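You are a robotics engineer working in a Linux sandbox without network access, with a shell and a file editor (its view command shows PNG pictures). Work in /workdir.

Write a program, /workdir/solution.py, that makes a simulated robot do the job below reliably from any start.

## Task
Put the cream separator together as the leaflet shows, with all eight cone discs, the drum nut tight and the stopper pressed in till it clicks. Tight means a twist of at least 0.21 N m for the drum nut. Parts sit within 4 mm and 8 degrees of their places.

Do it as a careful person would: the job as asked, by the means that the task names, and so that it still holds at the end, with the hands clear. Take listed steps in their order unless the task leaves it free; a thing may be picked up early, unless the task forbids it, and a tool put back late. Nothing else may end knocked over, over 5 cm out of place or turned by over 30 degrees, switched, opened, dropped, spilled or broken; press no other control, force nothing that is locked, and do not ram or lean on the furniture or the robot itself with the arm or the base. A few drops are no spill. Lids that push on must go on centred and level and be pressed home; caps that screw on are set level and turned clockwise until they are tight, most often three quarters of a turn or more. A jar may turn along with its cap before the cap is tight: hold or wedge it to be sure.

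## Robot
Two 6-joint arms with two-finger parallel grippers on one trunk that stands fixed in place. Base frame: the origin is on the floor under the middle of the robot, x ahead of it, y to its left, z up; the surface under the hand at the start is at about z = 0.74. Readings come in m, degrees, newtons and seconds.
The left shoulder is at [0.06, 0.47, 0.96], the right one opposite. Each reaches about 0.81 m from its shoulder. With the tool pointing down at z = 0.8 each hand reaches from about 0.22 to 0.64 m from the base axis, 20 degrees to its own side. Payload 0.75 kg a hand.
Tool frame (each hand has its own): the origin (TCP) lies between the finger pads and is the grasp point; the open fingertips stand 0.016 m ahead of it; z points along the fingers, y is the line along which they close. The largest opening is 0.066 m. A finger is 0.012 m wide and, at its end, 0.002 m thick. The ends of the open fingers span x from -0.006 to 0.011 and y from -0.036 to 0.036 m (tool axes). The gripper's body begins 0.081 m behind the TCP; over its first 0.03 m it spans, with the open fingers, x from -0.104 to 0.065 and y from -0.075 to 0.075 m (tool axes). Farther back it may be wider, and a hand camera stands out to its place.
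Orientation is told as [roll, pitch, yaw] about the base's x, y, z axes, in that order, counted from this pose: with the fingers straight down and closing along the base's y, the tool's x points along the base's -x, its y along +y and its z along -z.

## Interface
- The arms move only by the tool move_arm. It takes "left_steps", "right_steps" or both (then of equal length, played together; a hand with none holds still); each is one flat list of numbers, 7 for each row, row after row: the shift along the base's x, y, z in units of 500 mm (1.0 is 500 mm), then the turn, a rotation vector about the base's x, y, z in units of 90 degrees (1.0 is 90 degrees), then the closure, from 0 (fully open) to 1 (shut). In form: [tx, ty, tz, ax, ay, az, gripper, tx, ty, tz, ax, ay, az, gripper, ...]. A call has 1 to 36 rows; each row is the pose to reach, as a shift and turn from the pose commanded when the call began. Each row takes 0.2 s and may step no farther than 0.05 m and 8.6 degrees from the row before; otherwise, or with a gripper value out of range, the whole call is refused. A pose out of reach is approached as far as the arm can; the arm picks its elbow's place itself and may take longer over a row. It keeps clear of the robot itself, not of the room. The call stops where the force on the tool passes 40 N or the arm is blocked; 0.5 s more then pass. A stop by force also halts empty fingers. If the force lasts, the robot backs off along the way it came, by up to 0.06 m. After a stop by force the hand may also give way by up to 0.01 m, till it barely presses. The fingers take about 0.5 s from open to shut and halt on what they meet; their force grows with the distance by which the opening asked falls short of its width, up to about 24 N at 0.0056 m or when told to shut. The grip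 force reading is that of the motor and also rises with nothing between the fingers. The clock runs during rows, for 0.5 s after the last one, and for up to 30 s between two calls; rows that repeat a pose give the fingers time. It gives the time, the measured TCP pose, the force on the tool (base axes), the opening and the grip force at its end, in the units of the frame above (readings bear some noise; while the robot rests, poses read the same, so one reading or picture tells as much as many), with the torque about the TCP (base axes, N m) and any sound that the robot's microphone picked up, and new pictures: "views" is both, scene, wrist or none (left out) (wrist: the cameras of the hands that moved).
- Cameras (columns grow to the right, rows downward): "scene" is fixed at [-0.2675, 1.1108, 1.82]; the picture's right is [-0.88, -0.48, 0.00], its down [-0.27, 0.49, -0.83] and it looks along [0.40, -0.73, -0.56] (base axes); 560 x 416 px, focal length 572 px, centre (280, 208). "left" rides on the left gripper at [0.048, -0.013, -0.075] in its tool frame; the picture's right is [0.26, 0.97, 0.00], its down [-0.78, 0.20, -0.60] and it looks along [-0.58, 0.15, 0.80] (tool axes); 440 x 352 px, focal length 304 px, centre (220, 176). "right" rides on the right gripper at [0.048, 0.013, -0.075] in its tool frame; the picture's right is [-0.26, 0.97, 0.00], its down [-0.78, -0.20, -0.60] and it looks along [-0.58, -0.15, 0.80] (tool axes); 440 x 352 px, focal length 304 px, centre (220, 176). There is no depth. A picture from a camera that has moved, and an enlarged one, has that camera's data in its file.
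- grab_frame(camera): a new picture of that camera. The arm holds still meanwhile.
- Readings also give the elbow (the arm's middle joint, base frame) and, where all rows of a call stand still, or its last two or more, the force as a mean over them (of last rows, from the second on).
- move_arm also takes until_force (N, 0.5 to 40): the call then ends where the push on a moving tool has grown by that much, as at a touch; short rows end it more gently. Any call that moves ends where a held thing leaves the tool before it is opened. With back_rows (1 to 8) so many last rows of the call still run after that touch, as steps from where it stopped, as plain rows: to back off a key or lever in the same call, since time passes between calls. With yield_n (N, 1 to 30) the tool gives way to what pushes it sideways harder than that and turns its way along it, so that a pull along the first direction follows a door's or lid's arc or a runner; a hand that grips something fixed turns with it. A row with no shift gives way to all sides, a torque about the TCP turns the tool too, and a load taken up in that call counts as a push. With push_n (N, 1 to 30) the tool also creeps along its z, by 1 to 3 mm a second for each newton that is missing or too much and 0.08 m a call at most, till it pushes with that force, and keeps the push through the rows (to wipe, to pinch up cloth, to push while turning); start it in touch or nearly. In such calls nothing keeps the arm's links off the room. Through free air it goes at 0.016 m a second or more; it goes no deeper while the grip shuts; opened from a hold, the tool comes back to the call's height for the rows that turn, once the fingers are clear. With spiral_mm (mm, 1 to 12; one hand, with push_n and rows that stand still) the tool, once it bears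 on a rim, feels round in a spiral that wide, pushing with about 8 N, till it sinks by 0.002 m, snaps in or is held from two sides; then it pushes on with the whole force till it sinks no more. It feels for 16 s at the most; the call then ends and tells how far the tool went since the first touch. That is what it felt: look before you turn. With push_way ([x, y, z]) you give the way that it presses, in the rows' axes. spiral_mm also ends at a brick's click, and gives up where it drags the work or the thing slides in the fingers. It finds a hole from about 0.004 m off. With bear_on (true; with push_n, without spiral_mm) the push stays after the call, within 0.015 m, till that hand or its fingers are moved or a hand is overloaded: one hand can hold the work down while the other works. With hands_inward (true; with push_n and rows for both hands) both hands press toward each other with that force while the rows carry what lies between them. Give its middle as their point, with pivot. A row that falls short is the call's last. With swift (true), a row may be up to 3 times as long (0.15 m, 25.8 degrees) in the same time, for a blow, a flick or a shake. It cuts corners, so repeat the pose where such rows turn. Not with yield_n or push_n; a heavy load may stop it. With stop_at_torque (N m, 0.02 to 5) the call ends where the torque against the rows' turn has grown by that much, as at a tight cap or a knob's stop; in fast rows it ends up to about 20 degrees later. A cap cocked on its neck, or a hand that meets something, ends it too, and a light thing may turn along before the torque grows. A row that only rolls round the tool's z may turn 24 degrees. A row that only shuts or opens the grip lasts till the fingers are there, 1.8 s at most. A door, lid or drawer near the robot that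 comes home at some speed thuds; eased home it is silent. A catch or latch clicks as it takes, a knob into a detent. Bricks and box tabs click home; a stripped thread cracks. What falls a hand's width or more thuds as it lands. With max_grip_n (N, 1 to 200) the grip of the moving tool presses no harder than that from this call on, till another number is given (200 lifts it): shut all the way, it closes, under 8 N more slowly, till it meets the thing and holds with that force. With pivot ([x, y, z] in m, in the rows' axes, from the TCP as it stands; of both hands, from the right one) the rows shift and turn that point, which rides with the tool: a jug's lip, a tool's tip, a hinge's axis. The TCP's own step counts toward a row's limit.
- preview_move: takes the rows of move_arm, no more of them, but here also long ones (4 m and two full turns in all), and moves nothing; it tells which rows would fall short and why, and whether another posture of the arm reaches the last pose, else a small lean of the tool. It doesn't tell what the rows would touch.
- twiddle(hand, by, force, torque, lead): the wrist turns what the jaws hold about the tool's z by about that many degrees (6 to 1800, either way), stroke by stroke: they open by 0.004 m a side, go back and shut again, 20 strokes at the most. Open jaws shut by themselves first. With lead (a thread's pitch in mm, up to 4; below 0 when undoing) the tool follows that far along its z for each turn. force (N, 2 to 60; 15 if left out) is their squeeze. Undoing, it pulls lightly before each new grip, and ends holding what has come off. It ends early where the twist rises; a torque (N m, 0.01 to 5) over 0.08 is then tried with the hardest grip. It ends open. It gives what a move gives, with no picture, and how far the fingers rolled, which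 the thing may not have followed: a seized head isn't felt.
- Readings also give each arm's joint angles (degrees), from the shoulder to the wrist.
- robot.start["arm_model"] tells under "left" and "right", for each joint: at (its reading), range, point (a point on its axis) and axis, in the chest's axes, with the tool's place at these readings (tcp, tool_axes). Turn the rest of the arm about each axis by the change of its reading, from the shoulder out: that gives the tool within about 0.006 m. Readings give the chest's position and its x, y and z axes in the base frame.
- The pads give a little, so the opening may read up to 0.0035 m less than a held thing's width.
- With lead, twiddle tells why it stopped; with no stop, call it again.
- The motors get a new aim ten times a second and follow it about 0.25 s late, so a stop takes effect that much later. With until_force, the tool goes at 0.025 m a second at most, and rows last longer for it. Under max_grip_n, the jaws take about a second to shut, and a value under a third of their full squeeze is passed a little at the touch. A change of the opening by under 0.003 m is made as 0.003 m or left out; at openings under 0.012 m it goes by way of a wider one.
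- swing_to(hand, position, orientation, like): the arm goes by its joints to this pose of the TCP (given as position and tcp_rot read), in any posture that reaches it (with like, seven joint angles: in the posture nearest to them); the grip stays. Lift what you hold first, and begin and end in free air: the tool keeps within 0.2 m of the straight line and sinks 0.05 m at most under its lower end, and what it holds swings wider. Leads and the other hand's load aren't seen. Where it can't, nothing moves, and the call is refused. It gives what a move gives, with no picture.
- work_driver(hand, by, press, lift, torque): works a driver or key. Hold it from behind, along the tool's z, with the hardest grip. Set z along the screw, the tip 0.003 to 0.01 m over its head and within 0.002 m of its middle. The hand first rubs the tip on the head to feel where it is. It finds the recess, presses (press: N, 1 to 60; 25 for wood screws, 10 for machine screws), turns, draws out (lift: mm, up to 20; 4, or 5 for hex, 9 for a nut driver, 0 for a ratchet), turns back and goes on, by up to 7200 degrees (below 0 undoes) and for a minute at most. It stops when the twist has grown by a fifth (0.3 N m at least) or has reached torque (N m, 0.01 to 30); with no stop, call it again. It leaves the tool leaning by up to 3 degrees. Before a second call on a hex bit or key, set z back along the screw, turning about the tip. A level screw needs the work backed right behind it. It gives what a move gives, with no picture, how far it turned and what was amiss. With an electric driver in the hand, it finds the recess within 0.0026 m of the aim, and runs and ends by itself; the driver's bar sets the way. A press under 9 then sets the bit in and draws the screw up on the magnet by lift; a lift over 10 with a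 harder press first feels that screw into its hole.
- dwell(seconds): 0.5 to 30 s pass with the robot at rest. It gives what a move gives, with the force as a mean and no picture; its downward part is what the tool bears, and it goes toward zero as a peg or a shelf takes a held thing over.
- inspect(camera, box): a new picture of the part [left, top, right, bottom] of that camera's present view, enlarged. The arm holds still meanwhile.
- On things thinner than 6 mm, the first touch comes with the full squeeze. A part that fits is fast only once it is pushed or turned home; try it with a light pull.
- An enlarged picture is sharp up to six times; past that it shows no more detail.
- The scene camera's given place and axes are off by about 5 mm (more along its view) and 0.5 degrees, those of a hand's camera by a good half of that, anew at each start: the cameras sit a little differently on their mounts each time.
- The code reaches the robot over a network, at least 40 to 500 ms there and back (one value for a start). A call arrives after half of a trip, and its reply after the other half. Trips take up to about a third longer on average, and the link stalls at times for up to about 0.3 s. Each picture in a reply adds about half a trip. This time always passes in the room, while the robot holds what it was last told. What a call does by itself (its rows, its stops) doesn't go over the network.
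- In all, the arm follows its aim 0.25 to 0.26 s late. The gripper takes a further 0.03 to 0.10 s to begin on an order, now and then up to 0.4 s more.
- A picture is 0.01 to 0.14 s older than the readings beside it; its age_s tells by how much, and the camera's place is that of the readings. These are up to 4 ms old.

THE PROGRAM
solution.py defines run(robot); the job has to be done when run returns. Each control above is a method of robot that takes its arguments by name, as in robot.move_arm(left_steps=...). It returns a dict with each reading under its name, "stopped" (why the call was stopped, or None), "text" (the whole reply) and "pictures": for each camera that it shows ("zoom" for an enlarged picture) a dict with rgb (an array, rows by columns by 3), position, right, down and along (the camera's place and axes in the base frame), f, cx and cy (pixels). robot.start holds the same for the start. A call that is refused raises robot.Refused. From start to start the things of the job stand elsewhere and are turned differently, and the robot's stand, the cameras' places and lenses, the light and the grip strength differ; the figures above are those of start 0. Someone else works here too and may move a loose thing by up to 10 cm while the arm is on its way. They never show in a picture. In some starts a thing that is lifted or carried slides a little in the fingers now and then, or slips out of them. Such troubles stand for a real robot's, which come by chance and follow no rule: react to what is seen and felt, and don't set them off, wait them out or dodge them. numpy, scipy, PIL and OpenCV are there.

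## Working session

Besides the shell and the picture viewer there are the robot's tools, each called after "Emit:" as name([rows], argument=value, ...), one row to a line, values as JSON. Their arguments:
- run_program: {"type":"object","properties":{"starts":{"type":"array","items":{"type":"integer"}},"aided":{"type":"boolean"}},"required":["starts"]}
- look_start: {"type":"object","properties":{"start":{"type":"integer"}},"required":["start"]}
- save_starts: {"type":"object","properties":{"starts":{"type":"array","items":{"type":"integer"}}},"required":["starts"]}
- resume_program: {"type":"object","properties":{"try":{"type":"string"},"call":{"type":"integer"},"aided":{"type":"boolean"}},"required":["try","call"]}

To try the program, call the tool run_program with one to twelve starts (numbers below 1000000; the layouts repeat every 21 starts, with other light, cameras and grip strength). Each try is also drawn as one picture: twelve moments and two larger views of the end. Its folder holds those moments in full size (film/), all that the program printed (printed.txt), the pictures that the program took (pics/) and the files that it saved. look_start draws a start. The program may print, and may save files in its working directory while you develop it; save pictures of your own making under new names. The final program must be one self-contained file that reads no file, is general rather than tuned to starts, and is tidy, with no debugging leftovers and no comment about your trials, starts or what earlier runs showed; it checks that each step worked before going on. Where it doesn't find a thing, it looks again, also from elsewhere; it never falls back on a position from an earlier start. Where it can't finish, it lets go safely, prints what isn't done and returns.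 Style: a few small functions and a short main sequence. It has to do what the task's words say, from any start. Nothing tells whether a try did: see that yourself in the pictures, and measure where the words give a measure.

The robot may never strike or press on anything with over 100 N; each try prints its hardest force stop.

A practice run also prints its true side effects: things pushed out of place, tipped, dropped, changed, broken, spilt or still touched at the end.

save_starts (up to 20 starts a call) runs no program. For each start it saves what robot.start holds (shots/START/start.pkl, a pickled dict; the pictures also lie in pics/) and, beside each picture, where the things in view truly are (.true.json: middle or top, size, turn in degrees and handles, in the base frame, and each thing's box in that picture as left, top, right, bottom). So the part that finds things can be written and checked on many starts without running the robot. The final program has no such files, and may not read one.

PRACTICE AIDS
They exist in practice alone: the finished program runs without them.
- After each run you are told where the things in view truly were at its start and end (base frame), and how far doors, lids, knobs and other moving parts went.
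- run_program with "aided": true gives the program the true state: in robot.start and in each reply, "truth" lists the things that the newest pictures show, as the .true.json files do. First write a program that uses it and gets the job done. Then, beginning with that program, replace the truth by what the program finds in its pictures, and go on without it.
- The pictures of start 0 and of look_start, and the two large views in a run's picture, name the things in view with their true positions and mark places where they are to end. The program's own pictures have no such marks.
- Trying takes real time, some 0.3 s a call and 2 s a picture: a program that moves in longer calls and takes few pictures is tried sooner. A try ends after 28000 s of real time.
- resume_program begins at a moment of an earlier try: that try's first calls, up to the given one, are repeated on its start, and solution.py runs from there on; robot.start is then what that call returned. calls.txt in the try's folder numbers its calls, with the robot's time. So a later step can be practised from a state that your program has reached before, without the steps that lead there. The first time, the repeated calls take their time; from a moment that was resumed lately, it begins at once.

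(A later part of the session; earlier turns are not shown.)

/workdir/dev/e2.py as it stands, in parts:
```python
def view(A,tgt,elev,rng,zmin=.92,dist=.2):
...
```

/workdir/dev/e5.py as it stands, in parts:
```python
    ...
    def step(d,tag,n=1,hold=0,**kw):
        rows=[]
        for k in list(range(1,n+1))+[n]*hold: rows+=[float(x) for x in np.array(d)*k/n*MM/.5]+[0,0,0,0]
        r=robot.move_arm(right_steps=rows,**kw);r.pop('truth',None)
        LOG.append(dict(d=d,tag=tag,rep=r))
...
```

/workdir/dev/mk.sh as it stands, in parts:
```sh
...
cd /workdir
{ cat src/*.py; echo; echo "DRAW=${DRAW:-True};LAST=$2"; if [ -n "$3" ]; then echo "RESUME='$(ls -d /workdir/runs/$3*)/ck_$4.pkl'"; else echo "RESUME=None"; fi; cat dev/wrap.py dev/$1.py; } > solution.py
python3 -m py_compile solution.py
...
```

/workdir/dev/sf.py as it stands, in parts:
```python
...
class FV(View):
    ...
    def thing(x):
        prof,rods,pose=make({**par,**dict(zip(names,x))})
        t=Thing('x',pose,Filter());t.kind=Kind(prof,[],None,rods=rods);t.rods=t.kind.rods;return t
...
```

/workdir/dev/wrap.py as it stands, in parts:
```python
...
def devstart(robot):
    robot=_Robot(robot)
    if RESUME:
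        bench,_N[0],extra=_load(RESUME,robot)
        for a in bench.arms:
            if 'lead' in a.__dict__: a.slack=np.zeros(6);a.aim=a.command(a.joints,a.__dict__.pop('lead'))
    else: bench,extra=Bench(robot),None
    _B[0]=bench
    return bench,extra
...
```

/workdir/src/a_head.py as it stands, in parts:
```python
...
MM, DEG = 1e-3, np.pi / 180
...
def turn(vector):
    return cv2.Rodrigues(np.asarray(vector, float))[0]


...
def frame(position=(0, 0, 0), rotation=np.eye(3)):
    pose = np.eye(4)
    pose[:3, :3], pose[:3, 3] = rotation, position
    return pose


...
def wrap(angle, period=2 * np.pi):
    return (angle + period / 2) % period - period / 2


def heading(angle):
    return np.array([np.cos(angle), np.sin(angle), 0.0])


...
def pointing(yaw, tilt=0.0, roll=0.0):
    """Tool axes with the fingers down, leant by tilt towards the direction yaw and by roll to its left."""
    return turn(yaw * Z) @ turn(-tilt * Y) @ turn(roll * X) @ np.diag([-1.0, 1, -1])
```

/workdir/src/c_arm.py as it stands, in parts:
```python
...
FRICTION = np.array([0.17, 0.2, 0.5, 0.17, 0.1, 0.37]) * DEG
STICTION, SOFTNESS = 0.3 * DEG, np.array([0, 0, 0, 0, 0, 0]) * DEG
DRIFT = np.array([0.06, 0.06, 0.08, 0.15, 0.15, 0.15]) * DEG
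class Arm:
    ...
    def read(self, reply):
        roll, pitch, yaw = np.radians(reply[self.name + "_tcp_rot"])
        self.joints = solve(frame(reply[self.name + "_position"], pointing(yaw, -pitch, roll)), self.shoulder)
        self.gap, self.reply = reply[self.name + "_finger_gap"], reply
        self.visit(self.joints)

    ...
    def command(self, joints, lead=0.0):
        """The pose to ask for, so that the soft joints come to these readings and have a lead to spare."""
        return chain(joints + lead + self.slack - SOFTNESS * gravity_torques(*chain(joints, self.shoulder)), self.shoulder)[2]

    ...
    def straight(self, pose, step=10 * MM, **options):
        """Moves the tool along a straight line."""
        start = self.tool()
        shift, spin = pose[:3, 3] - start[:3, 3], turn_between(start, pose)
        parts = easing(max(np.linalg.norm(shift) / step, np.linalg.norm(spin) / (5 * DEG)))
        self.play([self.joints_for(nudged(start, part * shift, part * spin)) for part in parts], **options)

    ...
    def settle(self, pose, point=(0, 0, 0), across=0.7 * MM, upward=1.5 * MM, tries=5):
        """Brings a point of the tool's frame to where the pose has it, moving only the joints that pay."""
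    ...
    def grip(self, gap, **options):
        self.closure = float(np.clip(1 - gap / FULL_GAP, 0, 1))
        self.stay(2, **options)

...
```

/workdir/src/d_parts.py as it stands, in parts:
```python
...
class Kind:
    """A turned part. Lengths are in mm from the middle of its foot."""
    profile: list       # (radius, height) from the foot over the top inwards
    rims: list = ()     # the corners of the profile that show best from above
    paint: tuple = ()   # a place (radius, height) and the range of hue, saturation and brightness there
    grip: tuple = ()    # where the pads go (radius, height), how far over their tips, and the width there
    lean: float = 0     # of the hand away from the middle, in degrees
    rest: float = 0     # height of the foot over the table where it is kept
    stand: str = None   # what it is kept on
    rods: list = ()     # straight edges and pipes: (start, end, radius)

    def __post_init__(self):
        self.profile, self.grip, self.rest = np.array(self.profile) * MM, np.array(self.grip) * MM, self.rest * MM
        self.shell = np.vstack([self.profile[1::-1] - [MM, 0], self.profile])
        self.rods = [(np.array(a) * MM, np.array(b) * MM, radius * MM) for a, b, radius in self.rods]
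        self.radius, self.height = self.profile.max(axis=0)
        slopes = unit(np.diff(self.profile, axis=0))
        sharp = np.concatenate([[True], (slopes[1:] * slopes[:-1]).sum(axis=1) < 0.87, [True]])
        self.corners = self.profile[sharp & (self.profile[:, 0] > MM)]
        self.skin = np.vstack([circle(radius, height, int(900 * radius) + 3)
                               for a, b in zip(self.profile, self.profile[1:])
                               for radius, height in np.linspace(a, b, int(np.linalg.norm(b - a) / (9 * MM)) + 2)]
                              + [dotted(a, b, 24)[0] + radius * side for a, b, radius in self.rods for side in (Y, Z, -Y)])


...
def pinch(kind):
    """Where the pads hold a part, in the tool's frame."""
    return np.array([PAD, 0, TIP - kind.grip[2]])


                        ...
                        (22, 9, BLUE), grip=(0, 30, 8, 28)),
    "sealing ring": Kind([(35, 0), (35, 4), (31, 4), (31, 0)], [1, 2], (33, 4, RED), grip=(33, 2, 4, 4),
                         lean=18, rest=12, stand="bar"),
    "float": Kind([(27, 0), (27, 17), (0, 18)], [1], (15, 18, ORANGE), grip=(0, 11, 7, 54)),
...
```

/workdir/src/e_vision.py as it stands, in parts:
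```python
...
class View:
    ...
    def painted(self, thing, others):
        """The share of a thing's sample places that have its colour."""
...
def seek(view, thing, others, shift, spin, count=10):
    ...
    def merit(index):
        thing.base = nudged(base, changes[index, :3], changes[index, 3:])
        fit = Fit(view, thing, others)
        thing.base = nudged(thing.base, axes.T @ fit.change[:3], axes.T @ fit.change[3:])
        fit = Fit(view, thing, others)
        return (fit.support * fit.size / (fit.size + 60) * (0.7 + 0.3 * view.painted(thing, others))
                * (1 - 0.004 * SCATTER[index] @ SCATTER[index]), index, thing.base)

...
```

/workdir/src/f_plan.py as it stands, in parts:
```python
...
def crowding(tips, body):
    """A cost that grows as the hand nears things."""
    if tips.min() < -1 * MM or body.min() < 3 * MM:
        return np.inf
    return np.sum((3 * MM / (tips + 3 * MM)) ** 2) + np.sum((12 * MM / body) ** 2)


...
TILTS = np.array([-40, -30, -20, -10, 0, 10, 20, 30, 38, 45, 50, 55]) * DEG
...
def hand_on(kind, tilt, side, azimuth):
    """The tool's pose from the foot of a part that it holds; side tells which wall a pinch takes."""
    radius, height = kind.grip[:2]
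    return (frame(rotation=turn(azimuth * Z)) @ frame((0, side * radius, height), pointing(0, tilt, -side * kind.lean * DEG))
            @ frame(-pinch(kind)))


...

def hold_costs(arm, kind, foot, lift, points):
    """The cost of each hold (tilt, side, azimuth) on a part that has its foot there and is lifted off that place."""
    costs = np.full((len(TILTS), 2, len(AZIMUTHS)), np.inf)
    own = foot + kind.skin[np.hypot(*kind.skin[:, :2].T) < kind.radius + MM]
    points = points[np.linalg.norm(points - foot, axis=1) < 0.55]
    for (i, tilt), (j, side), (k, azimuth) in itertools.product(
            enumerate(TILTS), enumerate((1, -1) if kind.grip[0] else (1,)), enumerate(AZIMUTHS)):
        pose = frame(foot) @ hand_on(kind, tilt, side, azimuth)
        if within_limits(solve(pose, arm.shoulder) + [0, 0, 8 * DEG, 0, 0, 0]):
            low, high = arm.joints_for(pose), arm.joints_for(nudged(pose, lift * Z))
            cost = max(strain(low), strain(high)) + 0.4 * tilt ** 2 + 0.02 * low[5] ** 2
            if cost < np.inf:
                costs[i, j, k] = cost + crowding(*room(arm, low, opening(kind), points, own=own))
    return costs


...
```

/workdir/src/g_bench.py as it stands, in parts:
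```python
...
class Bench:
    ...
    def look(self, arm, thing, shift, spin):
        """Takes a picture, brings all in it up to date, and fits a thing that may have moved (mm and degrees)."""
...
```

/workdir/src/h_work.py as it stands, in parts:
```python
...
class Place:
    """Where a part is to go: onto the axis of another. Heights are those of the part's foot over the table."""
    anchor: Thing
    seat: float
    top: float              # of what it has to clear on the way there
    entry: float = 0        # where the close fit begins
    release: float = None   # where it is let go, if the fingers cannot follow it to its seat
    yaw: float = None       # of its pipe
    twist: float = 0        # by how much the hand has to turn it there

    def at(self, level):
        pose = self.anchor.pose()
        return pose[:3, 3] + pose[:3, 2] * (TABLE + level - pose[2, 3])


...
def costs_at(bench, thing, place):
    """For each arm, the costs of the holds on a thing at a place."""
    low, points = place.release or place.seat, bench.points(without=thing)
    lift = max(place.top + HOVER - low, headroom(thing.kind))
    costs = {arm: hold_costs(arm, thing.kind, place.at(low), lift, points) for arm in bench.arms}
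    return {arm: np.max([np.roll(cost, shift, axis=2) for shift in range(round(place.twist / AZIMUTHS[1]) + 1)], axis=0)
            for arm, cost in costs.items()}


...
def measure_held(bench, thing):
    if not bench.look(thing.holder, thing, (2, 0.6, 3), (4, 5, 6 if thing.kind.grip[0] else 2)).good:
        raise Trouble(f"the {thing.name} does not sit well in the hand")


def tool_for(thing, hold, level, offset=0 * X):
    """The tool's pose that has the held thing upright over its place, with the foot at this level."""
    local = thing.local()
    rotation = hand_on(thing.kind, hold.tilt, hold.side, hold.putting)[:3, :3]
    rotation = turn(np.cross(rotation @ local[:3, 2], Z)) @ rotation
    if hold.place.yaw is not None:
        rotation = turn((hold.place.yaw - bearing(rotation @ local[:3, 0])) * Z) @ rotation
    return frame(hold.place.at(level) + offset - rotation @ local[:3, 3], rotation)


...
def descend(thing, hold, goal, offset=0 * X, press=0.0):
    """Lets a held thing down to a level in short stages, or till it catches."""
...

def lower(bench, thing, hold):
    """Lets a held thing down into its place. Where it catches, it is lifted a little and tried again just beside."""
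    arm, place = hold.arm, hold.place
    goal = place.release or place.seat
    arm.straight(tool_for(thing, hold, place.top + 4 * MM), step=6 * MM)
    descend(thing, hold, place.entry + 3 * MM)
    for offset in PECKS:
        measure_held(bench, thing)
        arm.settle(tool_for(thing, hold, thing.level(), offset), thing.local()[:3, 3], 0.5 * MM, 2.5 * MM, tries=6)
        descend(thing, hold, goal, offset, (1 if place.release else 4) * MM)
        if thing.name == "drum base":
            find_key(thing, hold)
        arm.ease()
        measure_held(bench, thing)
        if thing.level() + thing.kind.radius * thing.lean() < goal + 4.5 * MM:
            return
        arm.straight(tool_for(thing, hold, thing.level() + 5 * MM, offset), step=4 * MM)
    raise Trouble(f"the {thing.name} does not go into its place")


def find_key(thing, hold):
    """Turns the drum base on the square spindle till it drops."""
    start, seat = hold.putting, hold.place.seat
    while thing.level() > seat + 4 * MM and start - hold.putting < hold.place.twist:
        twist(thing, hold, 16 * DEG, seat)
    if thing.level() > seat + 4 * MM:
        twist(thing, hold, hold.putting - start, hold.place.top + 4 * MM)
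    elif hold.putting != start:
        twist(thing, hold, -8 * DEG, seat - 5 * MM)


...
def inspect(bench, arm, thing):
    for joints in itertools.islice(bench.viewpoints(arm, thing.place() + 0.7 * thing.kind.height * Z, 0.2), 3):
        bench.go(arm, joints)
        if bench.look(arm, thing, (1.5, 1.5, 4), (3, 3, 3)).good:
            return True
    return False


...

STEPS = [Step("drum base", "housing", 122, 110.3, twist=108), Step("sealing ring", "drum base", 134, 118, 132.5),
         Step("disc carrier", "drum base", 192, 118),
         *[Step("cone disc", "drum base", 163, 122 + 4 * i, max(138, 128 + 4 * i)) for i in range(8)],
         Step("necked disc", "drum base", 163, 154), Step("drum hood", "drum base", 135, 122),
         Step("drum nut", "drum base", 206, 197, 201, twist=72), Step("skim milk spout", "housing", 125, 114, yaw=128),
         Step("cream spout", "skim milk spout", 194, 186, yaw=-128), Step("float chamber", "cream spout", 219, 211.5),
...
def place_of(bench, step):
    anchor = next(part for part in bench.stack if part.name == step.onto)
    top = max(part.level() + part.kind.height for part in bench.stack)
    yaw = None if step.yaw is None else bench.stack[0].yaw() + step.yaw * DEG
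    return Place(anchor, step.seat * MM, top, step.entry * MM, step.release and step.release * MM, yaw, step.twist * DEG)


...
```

```bash
cd /workdir; python3 - <<'EOF'
def sub(f,a,b,n=1):
    s=open(f).read(); assert a in s,(f,a); open(f,'w').write(s.replace(a,b,n))
sub('src/c_arm.py','np.array([0, 0, 0, 0, 0, 0]) * DEG','np.array([0, 0.15, 0.16, 0.35, 0.35, 0]) * DEG')
sub('src/d_parts.py','''    lean: float = 0     # of the hand away from the middle, in degrees
''','')
sub('src/d_parts.py','''grip=(33, 2, 4, 4),
                         lean=18, rest=12''','''grip=(33, 2, 3, 4),
                         rest=12''')
sub('src/f_plan.py','pointing(0, tilt, -side * kind.lean * DEG))','pointing(0, tilt))')
sub('src/f_plan.py','def hold_costs(arm, kind, foot, lift, points):','def hold_costs(arm, kind, foot, lift, points, slant=0.0):')
sub('src/f_plan.py','enumerate(TILTS), enumerate((1, -1)','enumerate(TILTS + slant), enumerate((1, -1)')
sub('src/h_work.py','hold_costs(arm, thing.kind, place.at(low), lift, points)','hold_costs(arm, thing.kind, place.at(low), lift, points, place.slant)')
sub('src/h_work.py','''    twist: float = 0        # by how much the hand has to turn it there
''','''    twist: float = 0        # by how much the hand has to turn it there
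    slant: float = 0        # by how much it is tipped to go in with one edge first
''')
sub('src/h_work.py','''    return frame(hold.place.at(level) + offset''','''    rotation = turn(hold.place.slant * heading(hold.putting - np.pi / 2)) @ rotation
    return frame(hold.place.at(level) + offset''')
sub('src/h_work.py','''def find_key(''','''def nest(bench, thing, hold):
    """Dips the ring's low edge into the drum base and draws it up against the wall, which centres it."""
    arm, place, uphill = hold.arm, hold.place, heading(hold.putting)
    arm.straight(tool_for(thing, hold, place.top + 10 * MM), step=6 * MM)
    descend(thing, hold, place.entry + 3 * MM)
    measure_held(bench, thing)
    for shift, level in ((3, thing.level()), (3, place.release), (-4.5, place.release)):
        arm.straight(tool_for(thing, hold, level, shift * MM * uphill), step=3 * MM)
        arm.settle(tool_for(thing, hold, level, shift * MM * uphill), pinch(thing.kind), 0.7 * MM, 1 * MM, tries=3)
    measure_held(bench, thing)


def find_key(''')
sub('src/h_work.py','    lower(bench, thing, hold)\n    if','    (nest if hold.place.slant else lower)(bench, thing, hold)\n    if')
sub('src/h_work.py','''    twist: float = 0


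STEPS''','''    twist: float = 0
    slant: float = 0


STEPS''')
sub('src/h_work.py','134, 118, 132.5)','143, 118, 133.5, slant=20)')
sub('src/h_work.py','yaw, step.twist * DEG)','yaw, step.twist * DEG,\n                 step.slant * DEG)')
sub('src/h_work.py','bench.look(arm, thing, (1.5, 1.5, 4), (3, 3, 3))','bench.look(arm, thing, (2.5, 2.5, 4), (6, 6, 3))')
sub('src/h_work.py','(2, 0.6, 3), (4, 5, 6 if thing.kind.grip[0] else 2)','(1.5, 0.6, 2.5), (2.5, 4, 6 if thing.kind.grip[0] else 2)')
sub('src/e_vision.py','(0.7 + 0.3 * view.painted(thing, others))','(0.5 + 0.5 * view.painted(thing, others))')
sub('src/f_plan.py','''    return np.sum((3 * MM / (tips + 3 * MM)) ** 2)''','''    return np.sum((3 * MM / (tips + 3 * MM)) ** 2)''')
sub('src/f_plan.py','''    if tips.min() < -1 * MM or''','''    if tips[:2].min() < -1 * MM or tips[2:].min() < 2 * MM or''')
sub('dev/wrap.py',"            if 'lead' in a.__dict__: a.slack=np.zeros(6);a.aim=a.command(a.joints,a.__dict__.pop('lead'))","            if 'lead' in a.__dict__: a.slack=np.zeros(6);a.aim=a.command(a.joints,a.__dict__.pop('lead'))")
EOF
DRAW=True dev/mk.sh r1 14 021 12
```

```text
[622] CHECKPOINT 12 125s
runs/021_start0
```

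Emit:
resume_program(try="021_start0", call=622, aided=true)

```text
start 0: the program ran to its end; ended at 1760 s after 306 calls; force stops 0; side effects: none; picture: runs/024_start0/film.png
truly, at the start (base frame, m): drum base middle [0.257, -0.197, 0.787], turned -101.0 degrees; sealing ring middle [0.329, -0.301, 0.754], turned -83.0 degrees; disc carrier middle [0.436, -0.054, 0.769], turned -20.0 degrees; cone disc middle [0.239, 0.172, 0.771], turned -88.0 degrees; cone disc middle [0.243, 0.086, 0.771], turned -88.0 degrees; cone disc middle [0.246, 0.0, 0.771], turned -88.0 degrees; cone disc middle [0.25, -0.086, 0.771], turned -88.0 degrees; cone disc middle [0.325, 0.175, 0.771], turned -88.0 degrees; cone disc middle [0.329, 0.089, 0.771], turned -88.0 degrees; cone disc middle [0.332, 0.003, 0.771], turned -88.0 degrees; cone disc middle [0.336, -0.083, 0.771], turned -88.0 degrees; necked top disc middle [0.615, -0.008, 0.759], turned -7.0 degrees; drum hood middle [0.486, 0.125, 0.777], turned -179.0 degrees; skim milk spout middle [0.352, -0.483, 0.779], turned 139.0 degrees; cream spout middle [0.707, -0.306, 0.756], turned 31.0 degrees; float chamber middle [0.38, -0.819, 0.76], turned -28.0 degrees
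truly, at the end (base frame, m): drum base middle [0.473, -0.25, 0.897], turned -95.0 degrees; drum hood middle [0.474, -0.249, 0.899], turned -123.0 degrees; skim milk spout middle [0.352, -0.483, 0.779], turned 139.0 degrees; cream spout middle [0.707, -0.306, 0.756], turned 31.0 degrees; float chamber middle [0.38, -0.819, 0.76], turned -28.0 degrees; milk tank middle [0.645, -0.622, 0.785], turned 45.0 degrees; drum nut middle [0.473, -0.25, 0.943], turned -85.0 degrees; tank stopper middle [0.554, -0.42, 0.795], turned -126.0 degrees; cream separator crank middle [0.57, -0.25, 0.775], turned to 0.0 degrees (shut 0.0, open 360.0); seal rest middle [0.329, -0.3, 0.746], turned 7.0 degrees; stopper holder middle [0.554, -0.42, 0.757], turned -126.0 degrees
truly, parts that move: cream separator crank turns from 0 (shut) to 360 (open) degrees: 0 at the start, 0 to 0 on the way, 0 at the end
```

```bash
cd /workdir; sed -n '/STEP/,$p' runs/024_start0/log.txt | grep -v "settle\|grip 66" | sed -e 's/  */ /g' -e 's/ sur [0-9]* ch \[[^]]*\]//' -e 's/ est .*//' -e 's/|.*//' | cut -c1-140 | awk 'NR>6' | head -90
```

```text
[626] straight to z 93.8 err [-0.2 -0.5 1.5] F [-6.8, -12.0, 4.0] gap 53.8 
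[627] straight to z 72.8 err [-0.7 0.5 -0.4] F [-6.1, -11.3, 3.8] gap 53.8 
[628] look right sup 0.55 size 419 drum hood rel [ 12.4 374.8 0.2] lean [0.2 0.4] 
[628] truth [0.486, 0.125, 0.777] [0.74, 0.815] yaw -179.0 tilt 0
[634] grip 0.0 -> 36.2 23.9 moved [-0.1 0.3 0.1]
[636] look right sup 0.63 size 364 drum hood rel [ 10.2 372.8 15.8] lean [0.8 1.1] 
[636] truth [0.484, 0.124, 0.793] [0.755, 0.831] yaw -178.0 tilt 1
[637] go right [ 9. 22. 76. 48. 91. -103.] err [ 0.8 -0.4 2.8] 3.5s
[638] look right sup 0.62 size 349 drum hood rel [ 2.2 -1.9 230.4] lean [-0.8 0.2] 
[638] truth [0.474, -0.25, 1.008] [0.969, 1.046] yaw -117.0 tilt 1
[639] straight to z 284.1 err [ 0.7 -1.8 -2.4] F [-3.0, -0.7, 1.5] gap 36.2 foot 207.2
[641] straight to z 270.1 err [ 0.6 -0.2 -1.2] F [3.8, -0.4, 2.6] gap 36.2 foot 194.3
[642] straight to z 256.9 err [ 0.4 -0.6 0.8] F [-1.1, -0.8, 1.7] gap 36.2 foot 183.1
[644] straight to z 245.6 err [-1.5 0.1 -2.2] F [3.5, 0.2, 2.7] gap 36.2 foot 168.9
[646] straight to z 230.4 err [0. 0.2 0.3] F [-1.6, -0.7, 1.2] gap 36.2 foot 156.2
[647] straight to z 218.7 err [0.8 0.5 0.8] F [1.7, -0.6, 3.0] gap 36.2 foot 144.9
[650] straight to z 212.5 err [-0. -0.4 0.5] F [2.4, 0.5, 2.0] gap 36.2 foot 138.5
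[651] look right sup 0.59 size 357 drum hood rel [ 0.7 2.9 138.3] lean [-0.3 -1.4] 
[651] truth [0.473, -0.248, 0.916] [0.877, 0.954] yaw -116.0 tilt 1
[659] straight to z 201.8 err [1.4 0.4 9.3] F [-3.7, -1.7, 8.3] gap 36.2 foot 136.1
[661] look right sup 0.64 size 356 drum hood rel [ 1.7 2. 136.5] lean [-0.5 -0.5] 
[661] truth [0.474, -0.249, 0.914] [0.875, 0.952] yaw -116.0 tilt 1
[662] straight to z 216.4 err [ 1.4 -1.1 -2.1] F [-0.3, -0.9, -7.1] gap 36.2 foot 139.3
[663] look right sup 0.63 size 356 drum hood rel [ 1.8 -1.4 140.2] lean [0. 0.5] 
[663] truth [0.475, -0.251, 0.917] [0.88, 0.955] yaw -116.0 tilt 0
[666] straight to z 204.0 err [0.1 0.9 0.4] F [1.5, 0.9, 3.3] gap 36.2 foot 129.6
[669] straight to z 192.8 err [-0.1 -0.1 4.3] F [-0.6, -0.7, 6.7] gap 36.2 foot 122.3
[671] look right sup 0.61 size 304 drum hood rel [ 0.4 0.5 122.6] lean [-0.2 -0.1] 
[671] truth [0.473, -0.25, 0.9] [0.862, 0.938] yaw -116.0 tilt 1
[672] grip 46.2 -> 46.2 0.0 moved [0.1 0.1 0.2]
[674] go right [ 11. 15. 83. 21. 80. -88.] err [ 3.1 -1.4 2.4] 0.6s
[675] look right sup 0.68 size 544 drum hood rel [ 0.6 1.7 122.1] lean [ 0. -0.9] 
[675] truth [0.473, -0.249, 0.899] [0.862, 0.937] yaw -116.0 tilt 0
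[675] CHECKPOINT 13 115s
[675] STEP 13 drum nut
[675] plan drum nut [0.593, -0.152, 0.739] right cost 3.6 tilt -30 side 1 az 144 324 to drum base [ 0.5 -0.2 0.8] 0.6s
[677] go right [ 41. 64. 41. -31. 70. -95.] err [-2.1 2. 0.8] 1.8s
[678] look right sup 0.75 size 256 drum nut rel [117.6 97.9 -0.4] lean [-0.3 -0.2] 
[678] truth [0.591, -0.152, 0.746] [0.74, 0.752] yaw 88.0 tilt 0
[679] straight to z 28.2 err [0.2 0.5 2. ] F [2.3, 2.7, 3.3] gap 47.0 
[680] straight to z 15.3 err [ 0.1 -0.9 -0.2] F [-16.7, -15.0, 3.9] gap 47.0 
[681] look right sup 0.72 size 256 drum nut rel [117.5 97.8 0. ] lean [-0.5 -0.5] 
[681] truth [0.591, -0.152, 0.746] [0.74, 0.752] yaw 88.0 tilt 0
[683] grip 0.0 -> 31.1 24.4 moved [0.3 0.1 0. ]
[685] look right sup 0.71 size 224 drum nut rel [113.2 95.8 16. ] lean [ 0.5 -0.7] 
[685] truth [0.587, -0.155, 0.761] [0.755, 0.768] yaw 88.0 tilt 1
[687] go right [ 17. 35. 57. 25. 104. 55.] err [-2.3 -1.2 -5.3] 5.8s
[688] look right sup 0.63 size 224 drum nut rel [ -2. -1.3 222.5] lean [ 2. -0.3] 
[688] truth [0.471, -0.251, 0.968] [0.961, 0.974] yaw -92.0 tilt 1
[689] straight to z 225.1 err [ 1.1 -1.8 0.7] F [18.3, 5.3, 0.3] gap 31.1 foot 210.3
[690] look right sup 0.60 size 220 drum nut rel [ 1.5 -1.7 210. ] lean [-1.4 -0. ] 
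[690] truth [0.474, -0.251, 0.955] [0.949, 0.962] yaw -92.0 tilt 1
[692] straight to z 215.6 err [-0.2 -0.3 4.8] F [-12.9, -4.6, 4.7] gap 31.1 foot 204.8
[693] straight to z 215.6 err [ 0.6 -0.3 4.3] F [-7.7, -4.0, 10.1] gap 31.1 foot 204.3
[695] look right sup 0.73 size 200 drum nut rel [ 1.1 0. 204.5] lean [-0.8 0.7] 
[695] truth [0.474, -0.249, 0.95] [0.944, 0.956] yaw -92.0 tilt 0
[696] twist az 252 got -107 foot 204.6 F [5.8, 0.0, 6.2] M [0.13, 0.16, 0.17]
[697] straight to z 220.4 err [ 0.8 0.3 -0.6] F [2.7, 1.0, 1.7] gap 31.1 foot 204.6
[698] grip 42.1 -> 42.1 0.1 moved [-0.1 -1. -0.9]
[699] twist az 324 got -36 foot 199.7 F [-15.4, -3.6, -1.7] M [0.1, 0.02, -0.15]
[705] grip 0.0 -> 31.1 24.3 moved [ 0. -0.3 -0.1]
[706] look right sup 0.72 size 192 drum nut rel [ 1. 0.7 204. ] lean [-0.1 -0. ] 
[706] truth [0.474, -0.249, 0.95] [0.944, 0.956] yaw -165.0 tilt 1
[707] twist az 252 got -107 foot 203.9 F [7.0, 1.3, 4.4] M [0.1, 0.12, 0.16]
[708] straight to z 220.7 err [ 0.3 0.2 -0.8] F [0.5, -0.1, 0.5] gap 31.0 foot 203.7
[709] grip 42.0 -> 42.0 0.0 moved [-1. -0.1 -0.6]
[710] twist az 324 got -36 foot 199.8 F [-15.7, -5.2, -3.0] M [0.02, -0.02, -0.11]
[716] grip 0.0 -> 31.0 24.1 moved [-0.8 -0.5 0.3]
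[717] look right sup 0.71 size 216 drum nut rel [ 0.2 0.1 203.8] lean [0.1 1.3] 
[717] truth [0.473, -0.249, 0.95] [0.944, 0.956] yaw 122.0 tilt 1
[718] twist az 252 got -107 foot 203.6 F [5.8, 0.4, 7.7] M [0.12, 0.15, 0.19]
[719] straight to z 220.1 err [ 0.2 0.2 -0.5] F [7.4, -0.2, 6.2] gap 31.0 foot 203.7
[720] grip 42.0 -> 42.0 0.1 moved [-0.1 0.5 0.3]
[721] twist az 324 got -36 foot 196.3 F [-15.3, -4.2, -2.2] M [0.04, -0.03, -0.16]
[727] grip 0.0 -> 31.0 23.9 moved [-1.3 -0. -0.9]
[728] look right sup 0.75 size 188 drum nut rel [ 0.5 1.1 203.7] lean [0.4 0.3] 
[728] truth [0.473, -0.249, 0.95] [0.943, 0.956] yaw 48.0 tilt 1
[729] twist az 252 got -107 foot 203.7 F [5.9, 0.7, 6.7] M [0.05, 0.21, 0.14]
[730] straight to z 219.3 err [ 1.6 1.1 -0.6] F [4.2, 0.7, 1.3] gap 31.0 foot 203.7
[731] grip 42.0 -> 41.9 0.0 moved [-0.5 -1.1 -0.4]
[732] twist az 324 got -35 foot 200.3 F [-12.3, -4.5, -1.9] M [0.01, 0.01, -0.09]
[737] grip 0.0 -> 30.8 24.6 moved [ 0.3 -0.1 -0.2]
[738] look right sup 0.67 size 192 drum nut rel [ 0.3 0.6 203.5] lean [ 0.8 -0.9] 
[738] truth [0.473, -0.249, 0.949] [0.943, 0.955] yaw -26.0 tilt 0
[739] twist az 252 got -107 foot 203.9 F [5.9, 0.7, 6.3] M [0.09, 0.15, 0.18]
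[740] straight to z 219.7 err [ 0.7 -0.1 -0.9] F [2.7, 0.9, 0.3] gap 30.7 foot 203.5
[741] grip 41.7 -> 41.8 0.1 moved [-0.2 -0.2 -0.2]
[742] twist az 324 got -36 foot 199.7 F [-15.3, -4.8, -2.4] M [0.03, -0.02, -0.14]
[745] grip 0.0 -> 30.7 24.3 moved [0.3 0.4 1.1]
[746] look right sup 0.65 size 196 drum nut rel [ 0.4 0.7 203.7] lean [0.7 0.4] 
```

```bash
cd /workdir; ls; ls src dev; wc -l src/*.py; cat dev/mk.sh; cat dev/r1.py; cat dev/lg.sh
```

```text
__pycache__
dev
pics
runs
shots
solution.py
src
start0
dev:
a1.py
a2.py
a3.py
a4.py
a5.py
a6.py
a7.py
a8.py
a9.py
b1.py
b2.py
c1.py
c2.py
c3.py
c4.py
c5.py
c6.py
c7.py
c8.py
cams0.pkl
d1.py
d2.py
d3.py
d4.py
e1.py
e2.py
e3.py
e4.py
e5.py
e6.py
explib.py
geo.py
ld.py
lg.sh
m.png
m2.png
m3.png
mk.sh
mont.py
off.py
poses1.pkl
r1.py
r2.py
r3.py
r4.py
sf.py
shape.py
shape2.py
th1.npy
wrap.py

src:
a_head.py
b_kin.py
c_arm.py
d_parts.py
e_vision.py
f_plan.py
g_bench.py
h_work.py
   72 src/a_head.py
   44 src/b_kin.py
  213 src/c_arm.py
  201 src/d_parts.py
  249 src/e_vision.py
  113 src/f_plan.py
  190 src/g_bench.py
  313 src/h_work.py
 1395 total
#!/bin/bash
# mk.sh runfile LAST [try tag]
cd /workdir
{ cat src/*.py; echo; echo "DRAW=${DRAW:-True};LAST=$2"; if [ -n "$3" ]; then echo "RESUME='$(ls -d /workdir/runs/$3*)/ck_$4.pkl'"; else echo "RESUME=None"; fi; cat dev/wrap.py dev/$1.py; } > solution.py
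python3 -m py_compile solution.py
[ -n "$3" ] && grep -h "CHECKPOINT $4 " runs/$3*/log.txt; ls -d runs/$3* | tail -1
def run(robot):
    bench,first=devstart(robot)
    if first is None:
        bench.survey();first=0
        for t in bench.things: log(t.name,t.place().round(4).tolist(),round(bearing(t.pose()[:3,0])/DEG))
    for i in range(first,LAST):
        checkpoint(bench,i,i);log('STEP',i,STEPS[i].name)
        assemble(bench,STEPS[i])
    checkpoint(bench,LAST,LAST)
#!/bin/bash
# lg.sh try [from-step] : compact log
f=$(ls -d /workdir/runs/$1*)/log.txt
sed -n "/STEP ${2:-[0-9]*} /,\$p" $f | grep -v "settle\|  go \|grip 66" | sed -e 's/ F \[[^]]*\]//' -e 's/  */ /g' -e 's/\[ /[/g' -e 's/ \]/]/g' | cut -c1-${3:-175}
```

```bash
cd /workdir; cat src/a_head.py src/b_kin.py src/c_arm.py
```

```text
"""Puts the cream separator together.

The hand cameras find every part by fitting its outline to the pictures. The same fits calibrate the soft arms.
Each part is then picked, measured in the hand, set in its place and checked there.
"""
import dataclasses
import functools
import itertools
from dataclasses import dataclass

import cv2
import numpy as np
from scipy.spatial import ConvexHull
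from scipy.spatial.transform import Rotation

MM, DEG = 1e-3, np.pi / 180
TABLE = 0.74
X, Y, Z = np.eye(3)


class Trouble(Exception):
    """A step did not work."""


# ---------------------------------------------------------------- geometry

def turn(vector):
    return cv2.Rodrigues(np.asarray(vector, float))[0]


def turn_between(start, end):
    return cv2.Rodrigues(end[:3, :3] @ start[:3, :3].T)[0].ravel()


def frame(position=(0, 0, 0), rotation=np.eye(3)):
    pose = np.eye(4)
    pose[:3, :3], pose[:3, 3] = rotation, position
    return pose


def nudged(pose, shift, spin=(0, 0, 0)):
    return frame(pose[:3, 3] + shift, turn(spin) @ pose[:3, :3])


def apply(pose, points):
    return points @ pose[:3, :3].T + pose[:3, 3]


def inverse(pose):
    return frame(-pose[:3, :3].T @ pose[:3, 3], pose[:3, :3].T)


def unit(vectors):
    return vectors / (np.linalg.norm(vectors, axis=-1, keepdims=True) + 1e-12)


def wrap(angle, period=2 * np.pi):
    return (angle + period / 2) % period - period / 2


def heading(angle):
    return np.array([np.cos(angle), np.sin(angle), 0.0])


def bearing(vector):
    return np.arctan2(vector[1], vector[0])


def pointing(yaw, tilt=0.0, roll=0.0):
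    """Tool axes with the fingers down, leant by tilt towards the direction yaw and by roll to its left."""
    return turn(yaw * Z) @ turn(-tilt * Y) @ turn(roll * X) @ np.diag([-1.0, 1, -1])


# ---------------------------------------------------------------- kinematics

LINKS = np.array([[0, 0, 0], [0.06, 0, 0.3], [0, 0, 0.3], [0, 0, 0], [0, 0, 0], [0, 0, 0.1997]])
AXES = np.array([Z, Y, Y, Z, Y, Z])
LOWEST = np.array([-120, -95, 33, -85, 13, -168]) * DEG
HIGHEST = np.array([120, 68, 170, 85, 119, 168]) * DEG


def chain(joints, shoulder):
    """Each joint's axis and place, and the tool's pose."""
    place, rotation, axes, places = shoulder, np.eye(3), [], []
    for angle, axis, link in zip(joints, AXES, LINKS):
        axes.append(rotation @ axis)
        places.append(place)
        rotation = rotation @ turn(angle * axis)
        place = place + rotation @ link
    return np.array(axes), np.array(places), frame(place, rotation)


def solve(pose, shoulder):
    """Joint angles for a tool pose, elbow up. Beyond the reach the elbow comes out straight."""
    upper, fore, crook = np.linalg.norm(LINKS[1]), LINKS[2, 2], np.arctan2(LINKS[1, 0], LINKS[1, 2])
    wrist = pose[:3, 3] - pose[:3, 2] * LINKS[5, 2] - shoulder
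    elbow = np.arccos(np.clip((wrist @ wrist - upper ** 2 - fore ** 2) / (2 * upper * fore), -1, 1))
    lean = np.arctan2(np.hypot(*wrist[:2]), wrist[2]) - np.arctan2(fore * np.sin(elbow), upper + fore * np.cos(elbow))
    hand = (turn(bearing(wrist) * Z) @ turn((lean + elbow) * Y)).T @ pose[:3, :3]
    return np.array([bearing(wrist), lean - crook, elbow + crook, np.arctan2(hand[1, 2], hand[0, 2]),
                     np.arccos(np.clip(hand[2, 2], -1, 1)), np.arctan2(hand[2, 1], -hand[2, 0])])


def within_limits(joints):
    return bool(np.all((joints > LOWEST) & (joints < HIGHEST)))


def gravity_torques(axes, places, tool):
    masses = ((0.8, places[1] + 0.7 * (places[2] - places[1]), 2), (0.7, places[2] + 0.6 * (places[3] - places[2]), 3),
              (0.9, places[3] + 0.08 * tool[:3, 2], 6))
    torques = np.zeros(6)
    for mass, centre, borne_by in masses:
        lever = centre - places
        torques[:borne_by] += (9.81 * mass * (axes[:, 1] * lever[:, 0] - axes[:, 0] * lever[:, 1]))[:borne_by]
    return torques


# ---------------------------------------------------------------- estimation

class Filter:
    """One Gaussian over the errors of both arms and the poses of all things."""

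    def __init__(self):
        self.mean, self.cov = np.zeros(0), np.zeros((0, 0))

    def add(self, spread):
        slots = np.arange(len(self.mean), len(self.mean) + len(spread))
        self.mean, self.cov = np.pad(self.mean, (0, len(spread))), np.pad(self.cov, (0, len(spread)))
        self.forget(slots, spread)
        return slots

    def forget(self, slots, spread, keep=0.0):
        self.mean[slots] *= keep
        self.cov[slots] *= keep
        self.cov[:, slots] *= keep
        self.cov[slots, slots] += (1 - keep ** 2) * np.square(spread)

    def update(self, jacobian, prior, change, posterior):
        gain = np.linalg.solve(prior, jacobian @ self.cov).T
        self.mean += gain @ change
        self.cov -= gain @ (prior - posterior) @ gain.T
        self.cov = (self.cov + self.cov.T) / 2


# ---------------------------------------------------------------- arms

FULL_GAP, REACH = 0.066, 0.585
FRICTION = np.array([0.17, 0.2, 0.5, 0.17, 0.1, 0.37]) * DEG
STICTION, SOFTNESS = 0.3 * DEG, np.array([0, 0.15, 0.16, 0.35, 0.35, 0]) * DEG
DRIFT = np.array([0.06, 0.06, 0.08, 0.15, 0.15, 0.15]) * DEG


class Arm:
    """One arm: its calibration, and moves that allow for the friction in its joints."""

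    def __init__(self, robot, name, belief):
        self.robot, self.name, self.belief = robot, name, belief
        self.side = 1 if name == "right" else -1
        self.shoulder = np.array([0.06, -0.47 * self.side, 0.96])
        self.zero = belief.add(np.array([1, 1, 1, 2, 2, 4]) * DEG)
        self.sag = belief.add(np.array([0, 0.05, 0.1, 0.3, 0.3, 0]) * DEG)
        self.drift = belief.add(DRIFT)
        self.foot = belief.add(np.full(3, 1.5 * MM))
        self.mount = belief.add([3 * MM] * 3 + [0.3 * DEG] * 3)
        self.visited = np.zeros(6)
        self.read(robot.start)
        self.lens = inverse(chain(self.joints, self.shoulder)[2]) @ camera_pose(robot.start["pictures"][name])
        self.slack, self.closure = np.zeros(6), 0.0
        self.aim = self.command(self.joints)

    def read(self, reply):
        roll, pitch, yaw = np.radians(reply[self.name + "_tcp_rot"])
        self.joints = solve(frame(reply[self.name + "_position"], pointing(yaw, -pitch, roll)), self.shoulder)
        self.gap, self.reply = reply[self.name + "_finger_gap"], reply
        self.visit(self.joints)

    def visit(self, joints):
        """The part of the joints' error that depends on posture fades with the way from where it was seen."""
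        self.belief.forget(self.drift, DRIFT, keep=np.exp(-np.abs(joints - self.visited).sum() / 1.5))
        self.visited = joints

    def error(self, joints):
        mean = self.belief.mean
        return mean[self.zero] + mean[self.drift] + mean[self.sag] * gravity_torques(*chain(joints, self.shoulder))

    def tool(self, joints=None):
        """The tool's true pose at these joint readings."""
        joints = self.joints if joints is None else joints
        return chain(joints + self.error(joints), self.shoulder + self.belief.mean[self.foot])[2]

    def camera_in_tool(self):
        mount = self.belief.mean[self.mount]
        return nudged(self.lens, mount[:3], mount[3:])

    def joints_for(self, pose):
        joints = solve(pose, self.shoulder + self.belief.mean[self.foot])
        return joints - self.error(joints - self.belief.mean[self.zero])

    def jacobian(self, point, slots, joints=None):
        """How a frame that rides with the tool at this point moves with the state; slots hold its own error."""
        joints = self.joints if joints is None else joints
        axes, places, tool = chain(joints + self.error(joints), self.shoulder + self.belief.mean[self.foot])
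        by_joint = np.hstack([np.cross(axes, point - places), axes]).T
        result = np.zeros((6, len(self.belief.mean)))
        result[:, self.zero] = result[:, self.drift] = by_joint
        result[:, self.sag] = by_joint * gravity_torques(*chain(joints, self.shoulder))
        result[:3, self.foot] = np.eye(3)
        result[:, slots] = np.kron(np.eye(2), tool[:3, :3])
        return result

    def friction(self, joints):
        band = FRICTION.copy()
        band[1] += 0.07 * DEG * abs(gravity_torques(*chain(joints, self.shoulder))[1])
        return band

    def command(self, joints, lead=0.0):
        """The pose to ask for, so that the soft joints come to these readings and have a lead to spare."""
        return chain(joints + lead + self.slack - SOFTNESS * gravity_torques(*chain(joints, self.shoulder)), self.shoulder)[2]

    def lead(self):
        """By how much each joint is asked to go further than it is."""
        return solve(self.aim, self.shoulder) - solve(self.command(self.joints), self.shoulder)

    def send(self, aims, **options):
        """Runs through commanded poses, and tells whether it got to the last."""
        rows = [[*(aim[:3, 3] - self.aim[:3, 3]) / 0.5, *turn_between(self.aim, aim) / (90 * DEG), self.closure]
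                for aim in aims]
        self.read(self.robot.move_arm(**{self.name + "_steps": np.ravel(rows).tolist()}, **options))
        stop, short = self.reply["stopped"], "out of reach" in self.reply["text"]
        self.aim = self.command(self.joints) if stop or short else aims[-1]
        if stop and "torque" not in stop:
            raise Trouble(f"the {self.name} arm stopped: {stop}")
        return not (stop or short)

    def stay(self, rows=1, **options):
        self.send([self.aim] * rows, **options)

    def play(self, path, touching=False, **options):
        """Runs through joint readings, aiming ahead of each by the friction, and tells whether it got through.

        Where the aim lies further ahead than friction explains, that is taken for sag, or in touch for a push.
        """
        for first in range(0, len(path), 36):
            furthest, band, travel, aims = self.joints, self.friction(path[-1]), np.zeros(6), []
            lead = np.clip(self.lead(), -band - STICTION, band + STICTION)
            self.slack += 0 if touching else self.lead() - lead
            for goal in path[first:first + 36]:
                step = goal - furthest
                moving = (step * lead > 0) | (np.abs(step) > 0.3 * band)
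                ahead = 0.8 * band if touching else np.maximum(np.sign(step) * lead, 0.8 * band)
                lead = np.where(moving, np.sign(step) * ahead, lead)
                travel = np.where(moving, np.where(step * travel > 0, travel, 0) + step, travel)
                furthest = np.where(moving, goal, furthest)
                aims.append(self.command(goal, lead))
            if not self.send(aims, **options):
                return False
            made = np.abs(travel) - np.sign(travel) * (goal - self.joints)
            slid = (made > np.maximum(0.6 * np.abs(travel), 2.5 * STICTION)) & (not touching)
            self.slack += slid * (self.lead() - np.sign(travel) * band)
        return True

    def ease(self):
        """Stops pushing on what the tool touches."""
        self.play([self.joints], touching=True)

    def straight(self, pose, step=10 * MM, **options):
        """Moves the tool along a straight line."""
        start = self.tool()
        shift, spin = pose[:3, 3] - start[:3, 3], turn_between(start, pose)
        parts = easing(max(np.linalg.norm(shift) / step, np.linalg.norm(spin) / (5 * DEG)))
        self.play([self.joints_for(nudged(start, part * shift, part * spin)) for part in parts], **options)

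    def rise(self, level):
        """Lifts the tool to a level, drawing it in towards the end where the reach asks for it."""
        start = self.tool()[2, 3]
        parts = easing(max(level - start, 0) / (12 * MM))
        self.play([self.raised(self.joints, start + part * (level - start)) for part in parts])

    def raised(self, joints, level):
        pose = self.tool(joints)
        pose[2, 3] = max(pose[2, 3], level)
        wrist = pose[:3, 3] - pose[:3, 2] * LINKS[5, 2] - self.shoulder
        pose[:2, 3] -= wrist[:2] * max(0, 1 - np.sqrt(max(REACH ** 2 - wrist[2] ** 2, 0.04)) / np.hypot(*wrist[:2]))
        return self.joints_for(pose)

    def settle(self, pose, point=(0, 0, 0), across=0.7 * MM, upward=1.5 * MM, tries=5):
        """Brings a point of the tool's frame to where the pose has it, moving only the joints that pay."""
        scale = 1 / np.array([across, across, upward, 1.2 * DEG, 1.2 * DEG, 2.5 * DEG])
        for _ in range(tries):
            tool, band, lead = self.tool(), self.friction(self.joints), self.lead()
            here = apply(tool, np.array(point))
            error = scale * np.concatenate([apply(pose, np.array(point)) - here, turn_between(tool, pose)])
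            slopes = scale[:, None] * self.jacobian(here, self.mount)[:, self.zero]
            if error @ error < 1.5:
                return
            best, least = None, error @ error
            for chosen in itertools.product((0, 1), repeat=6):
                step = np.linalg.lstsq(slopes * chosen, error, rcond=None)[0] * chosen
                slack = np.clip(band - np.sign(step) * lead, 0, None)
                scatter = np.linalg.norm(slopes, axis=0) * (0.04 * DEG + 0.15 * slack) * chosen
                cost = np.sum((error - slopes @ step) ** 2) + scatter @ scatter
                if cost < least:
                    best, least = step, cost
            if best is None:
                return
            self.play([self.joints + best])

    def grip(self, gap, **options):
        self.closure = float(np.clip(1 - gap / FULL_GAP, 0, 1))
        self.stay(2, **options)

    def sweep(self, start, goal, step=28 * MM):
        """Rows that ease from one set of joint readings to another."""
        probes = [chain(start + (goal - start) * part, self.shoulder)[2] for part in np.linspace(0, 1, 7)]
        rows = max(max(np.linalg.norm(a[:3, 3] - b[:3, 3]) / step, np.linalg.norm(turn_between(a, b)) / (6 * DEG))
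                   for a, b in zip(probes, probes[1:]))
        return [start + (goal - start) * part for part in easing(6 * rows)]


def easing(rows):
    """Parts of a way, no longer than one in so many, with a gentle start and end."""
    speeds = np.concatenate([[0.5], np.ones(int(rows)), [0.5, 0.15]])
    return np.cumsum(speeds) / speeds.sum()


def camera_pose(picture):
    left, _, right = np.linalg.svd(np.column_stack([picture["right"], picture["down"], picture["along"]]))
    return frame(picture["position"], left @ right)
```

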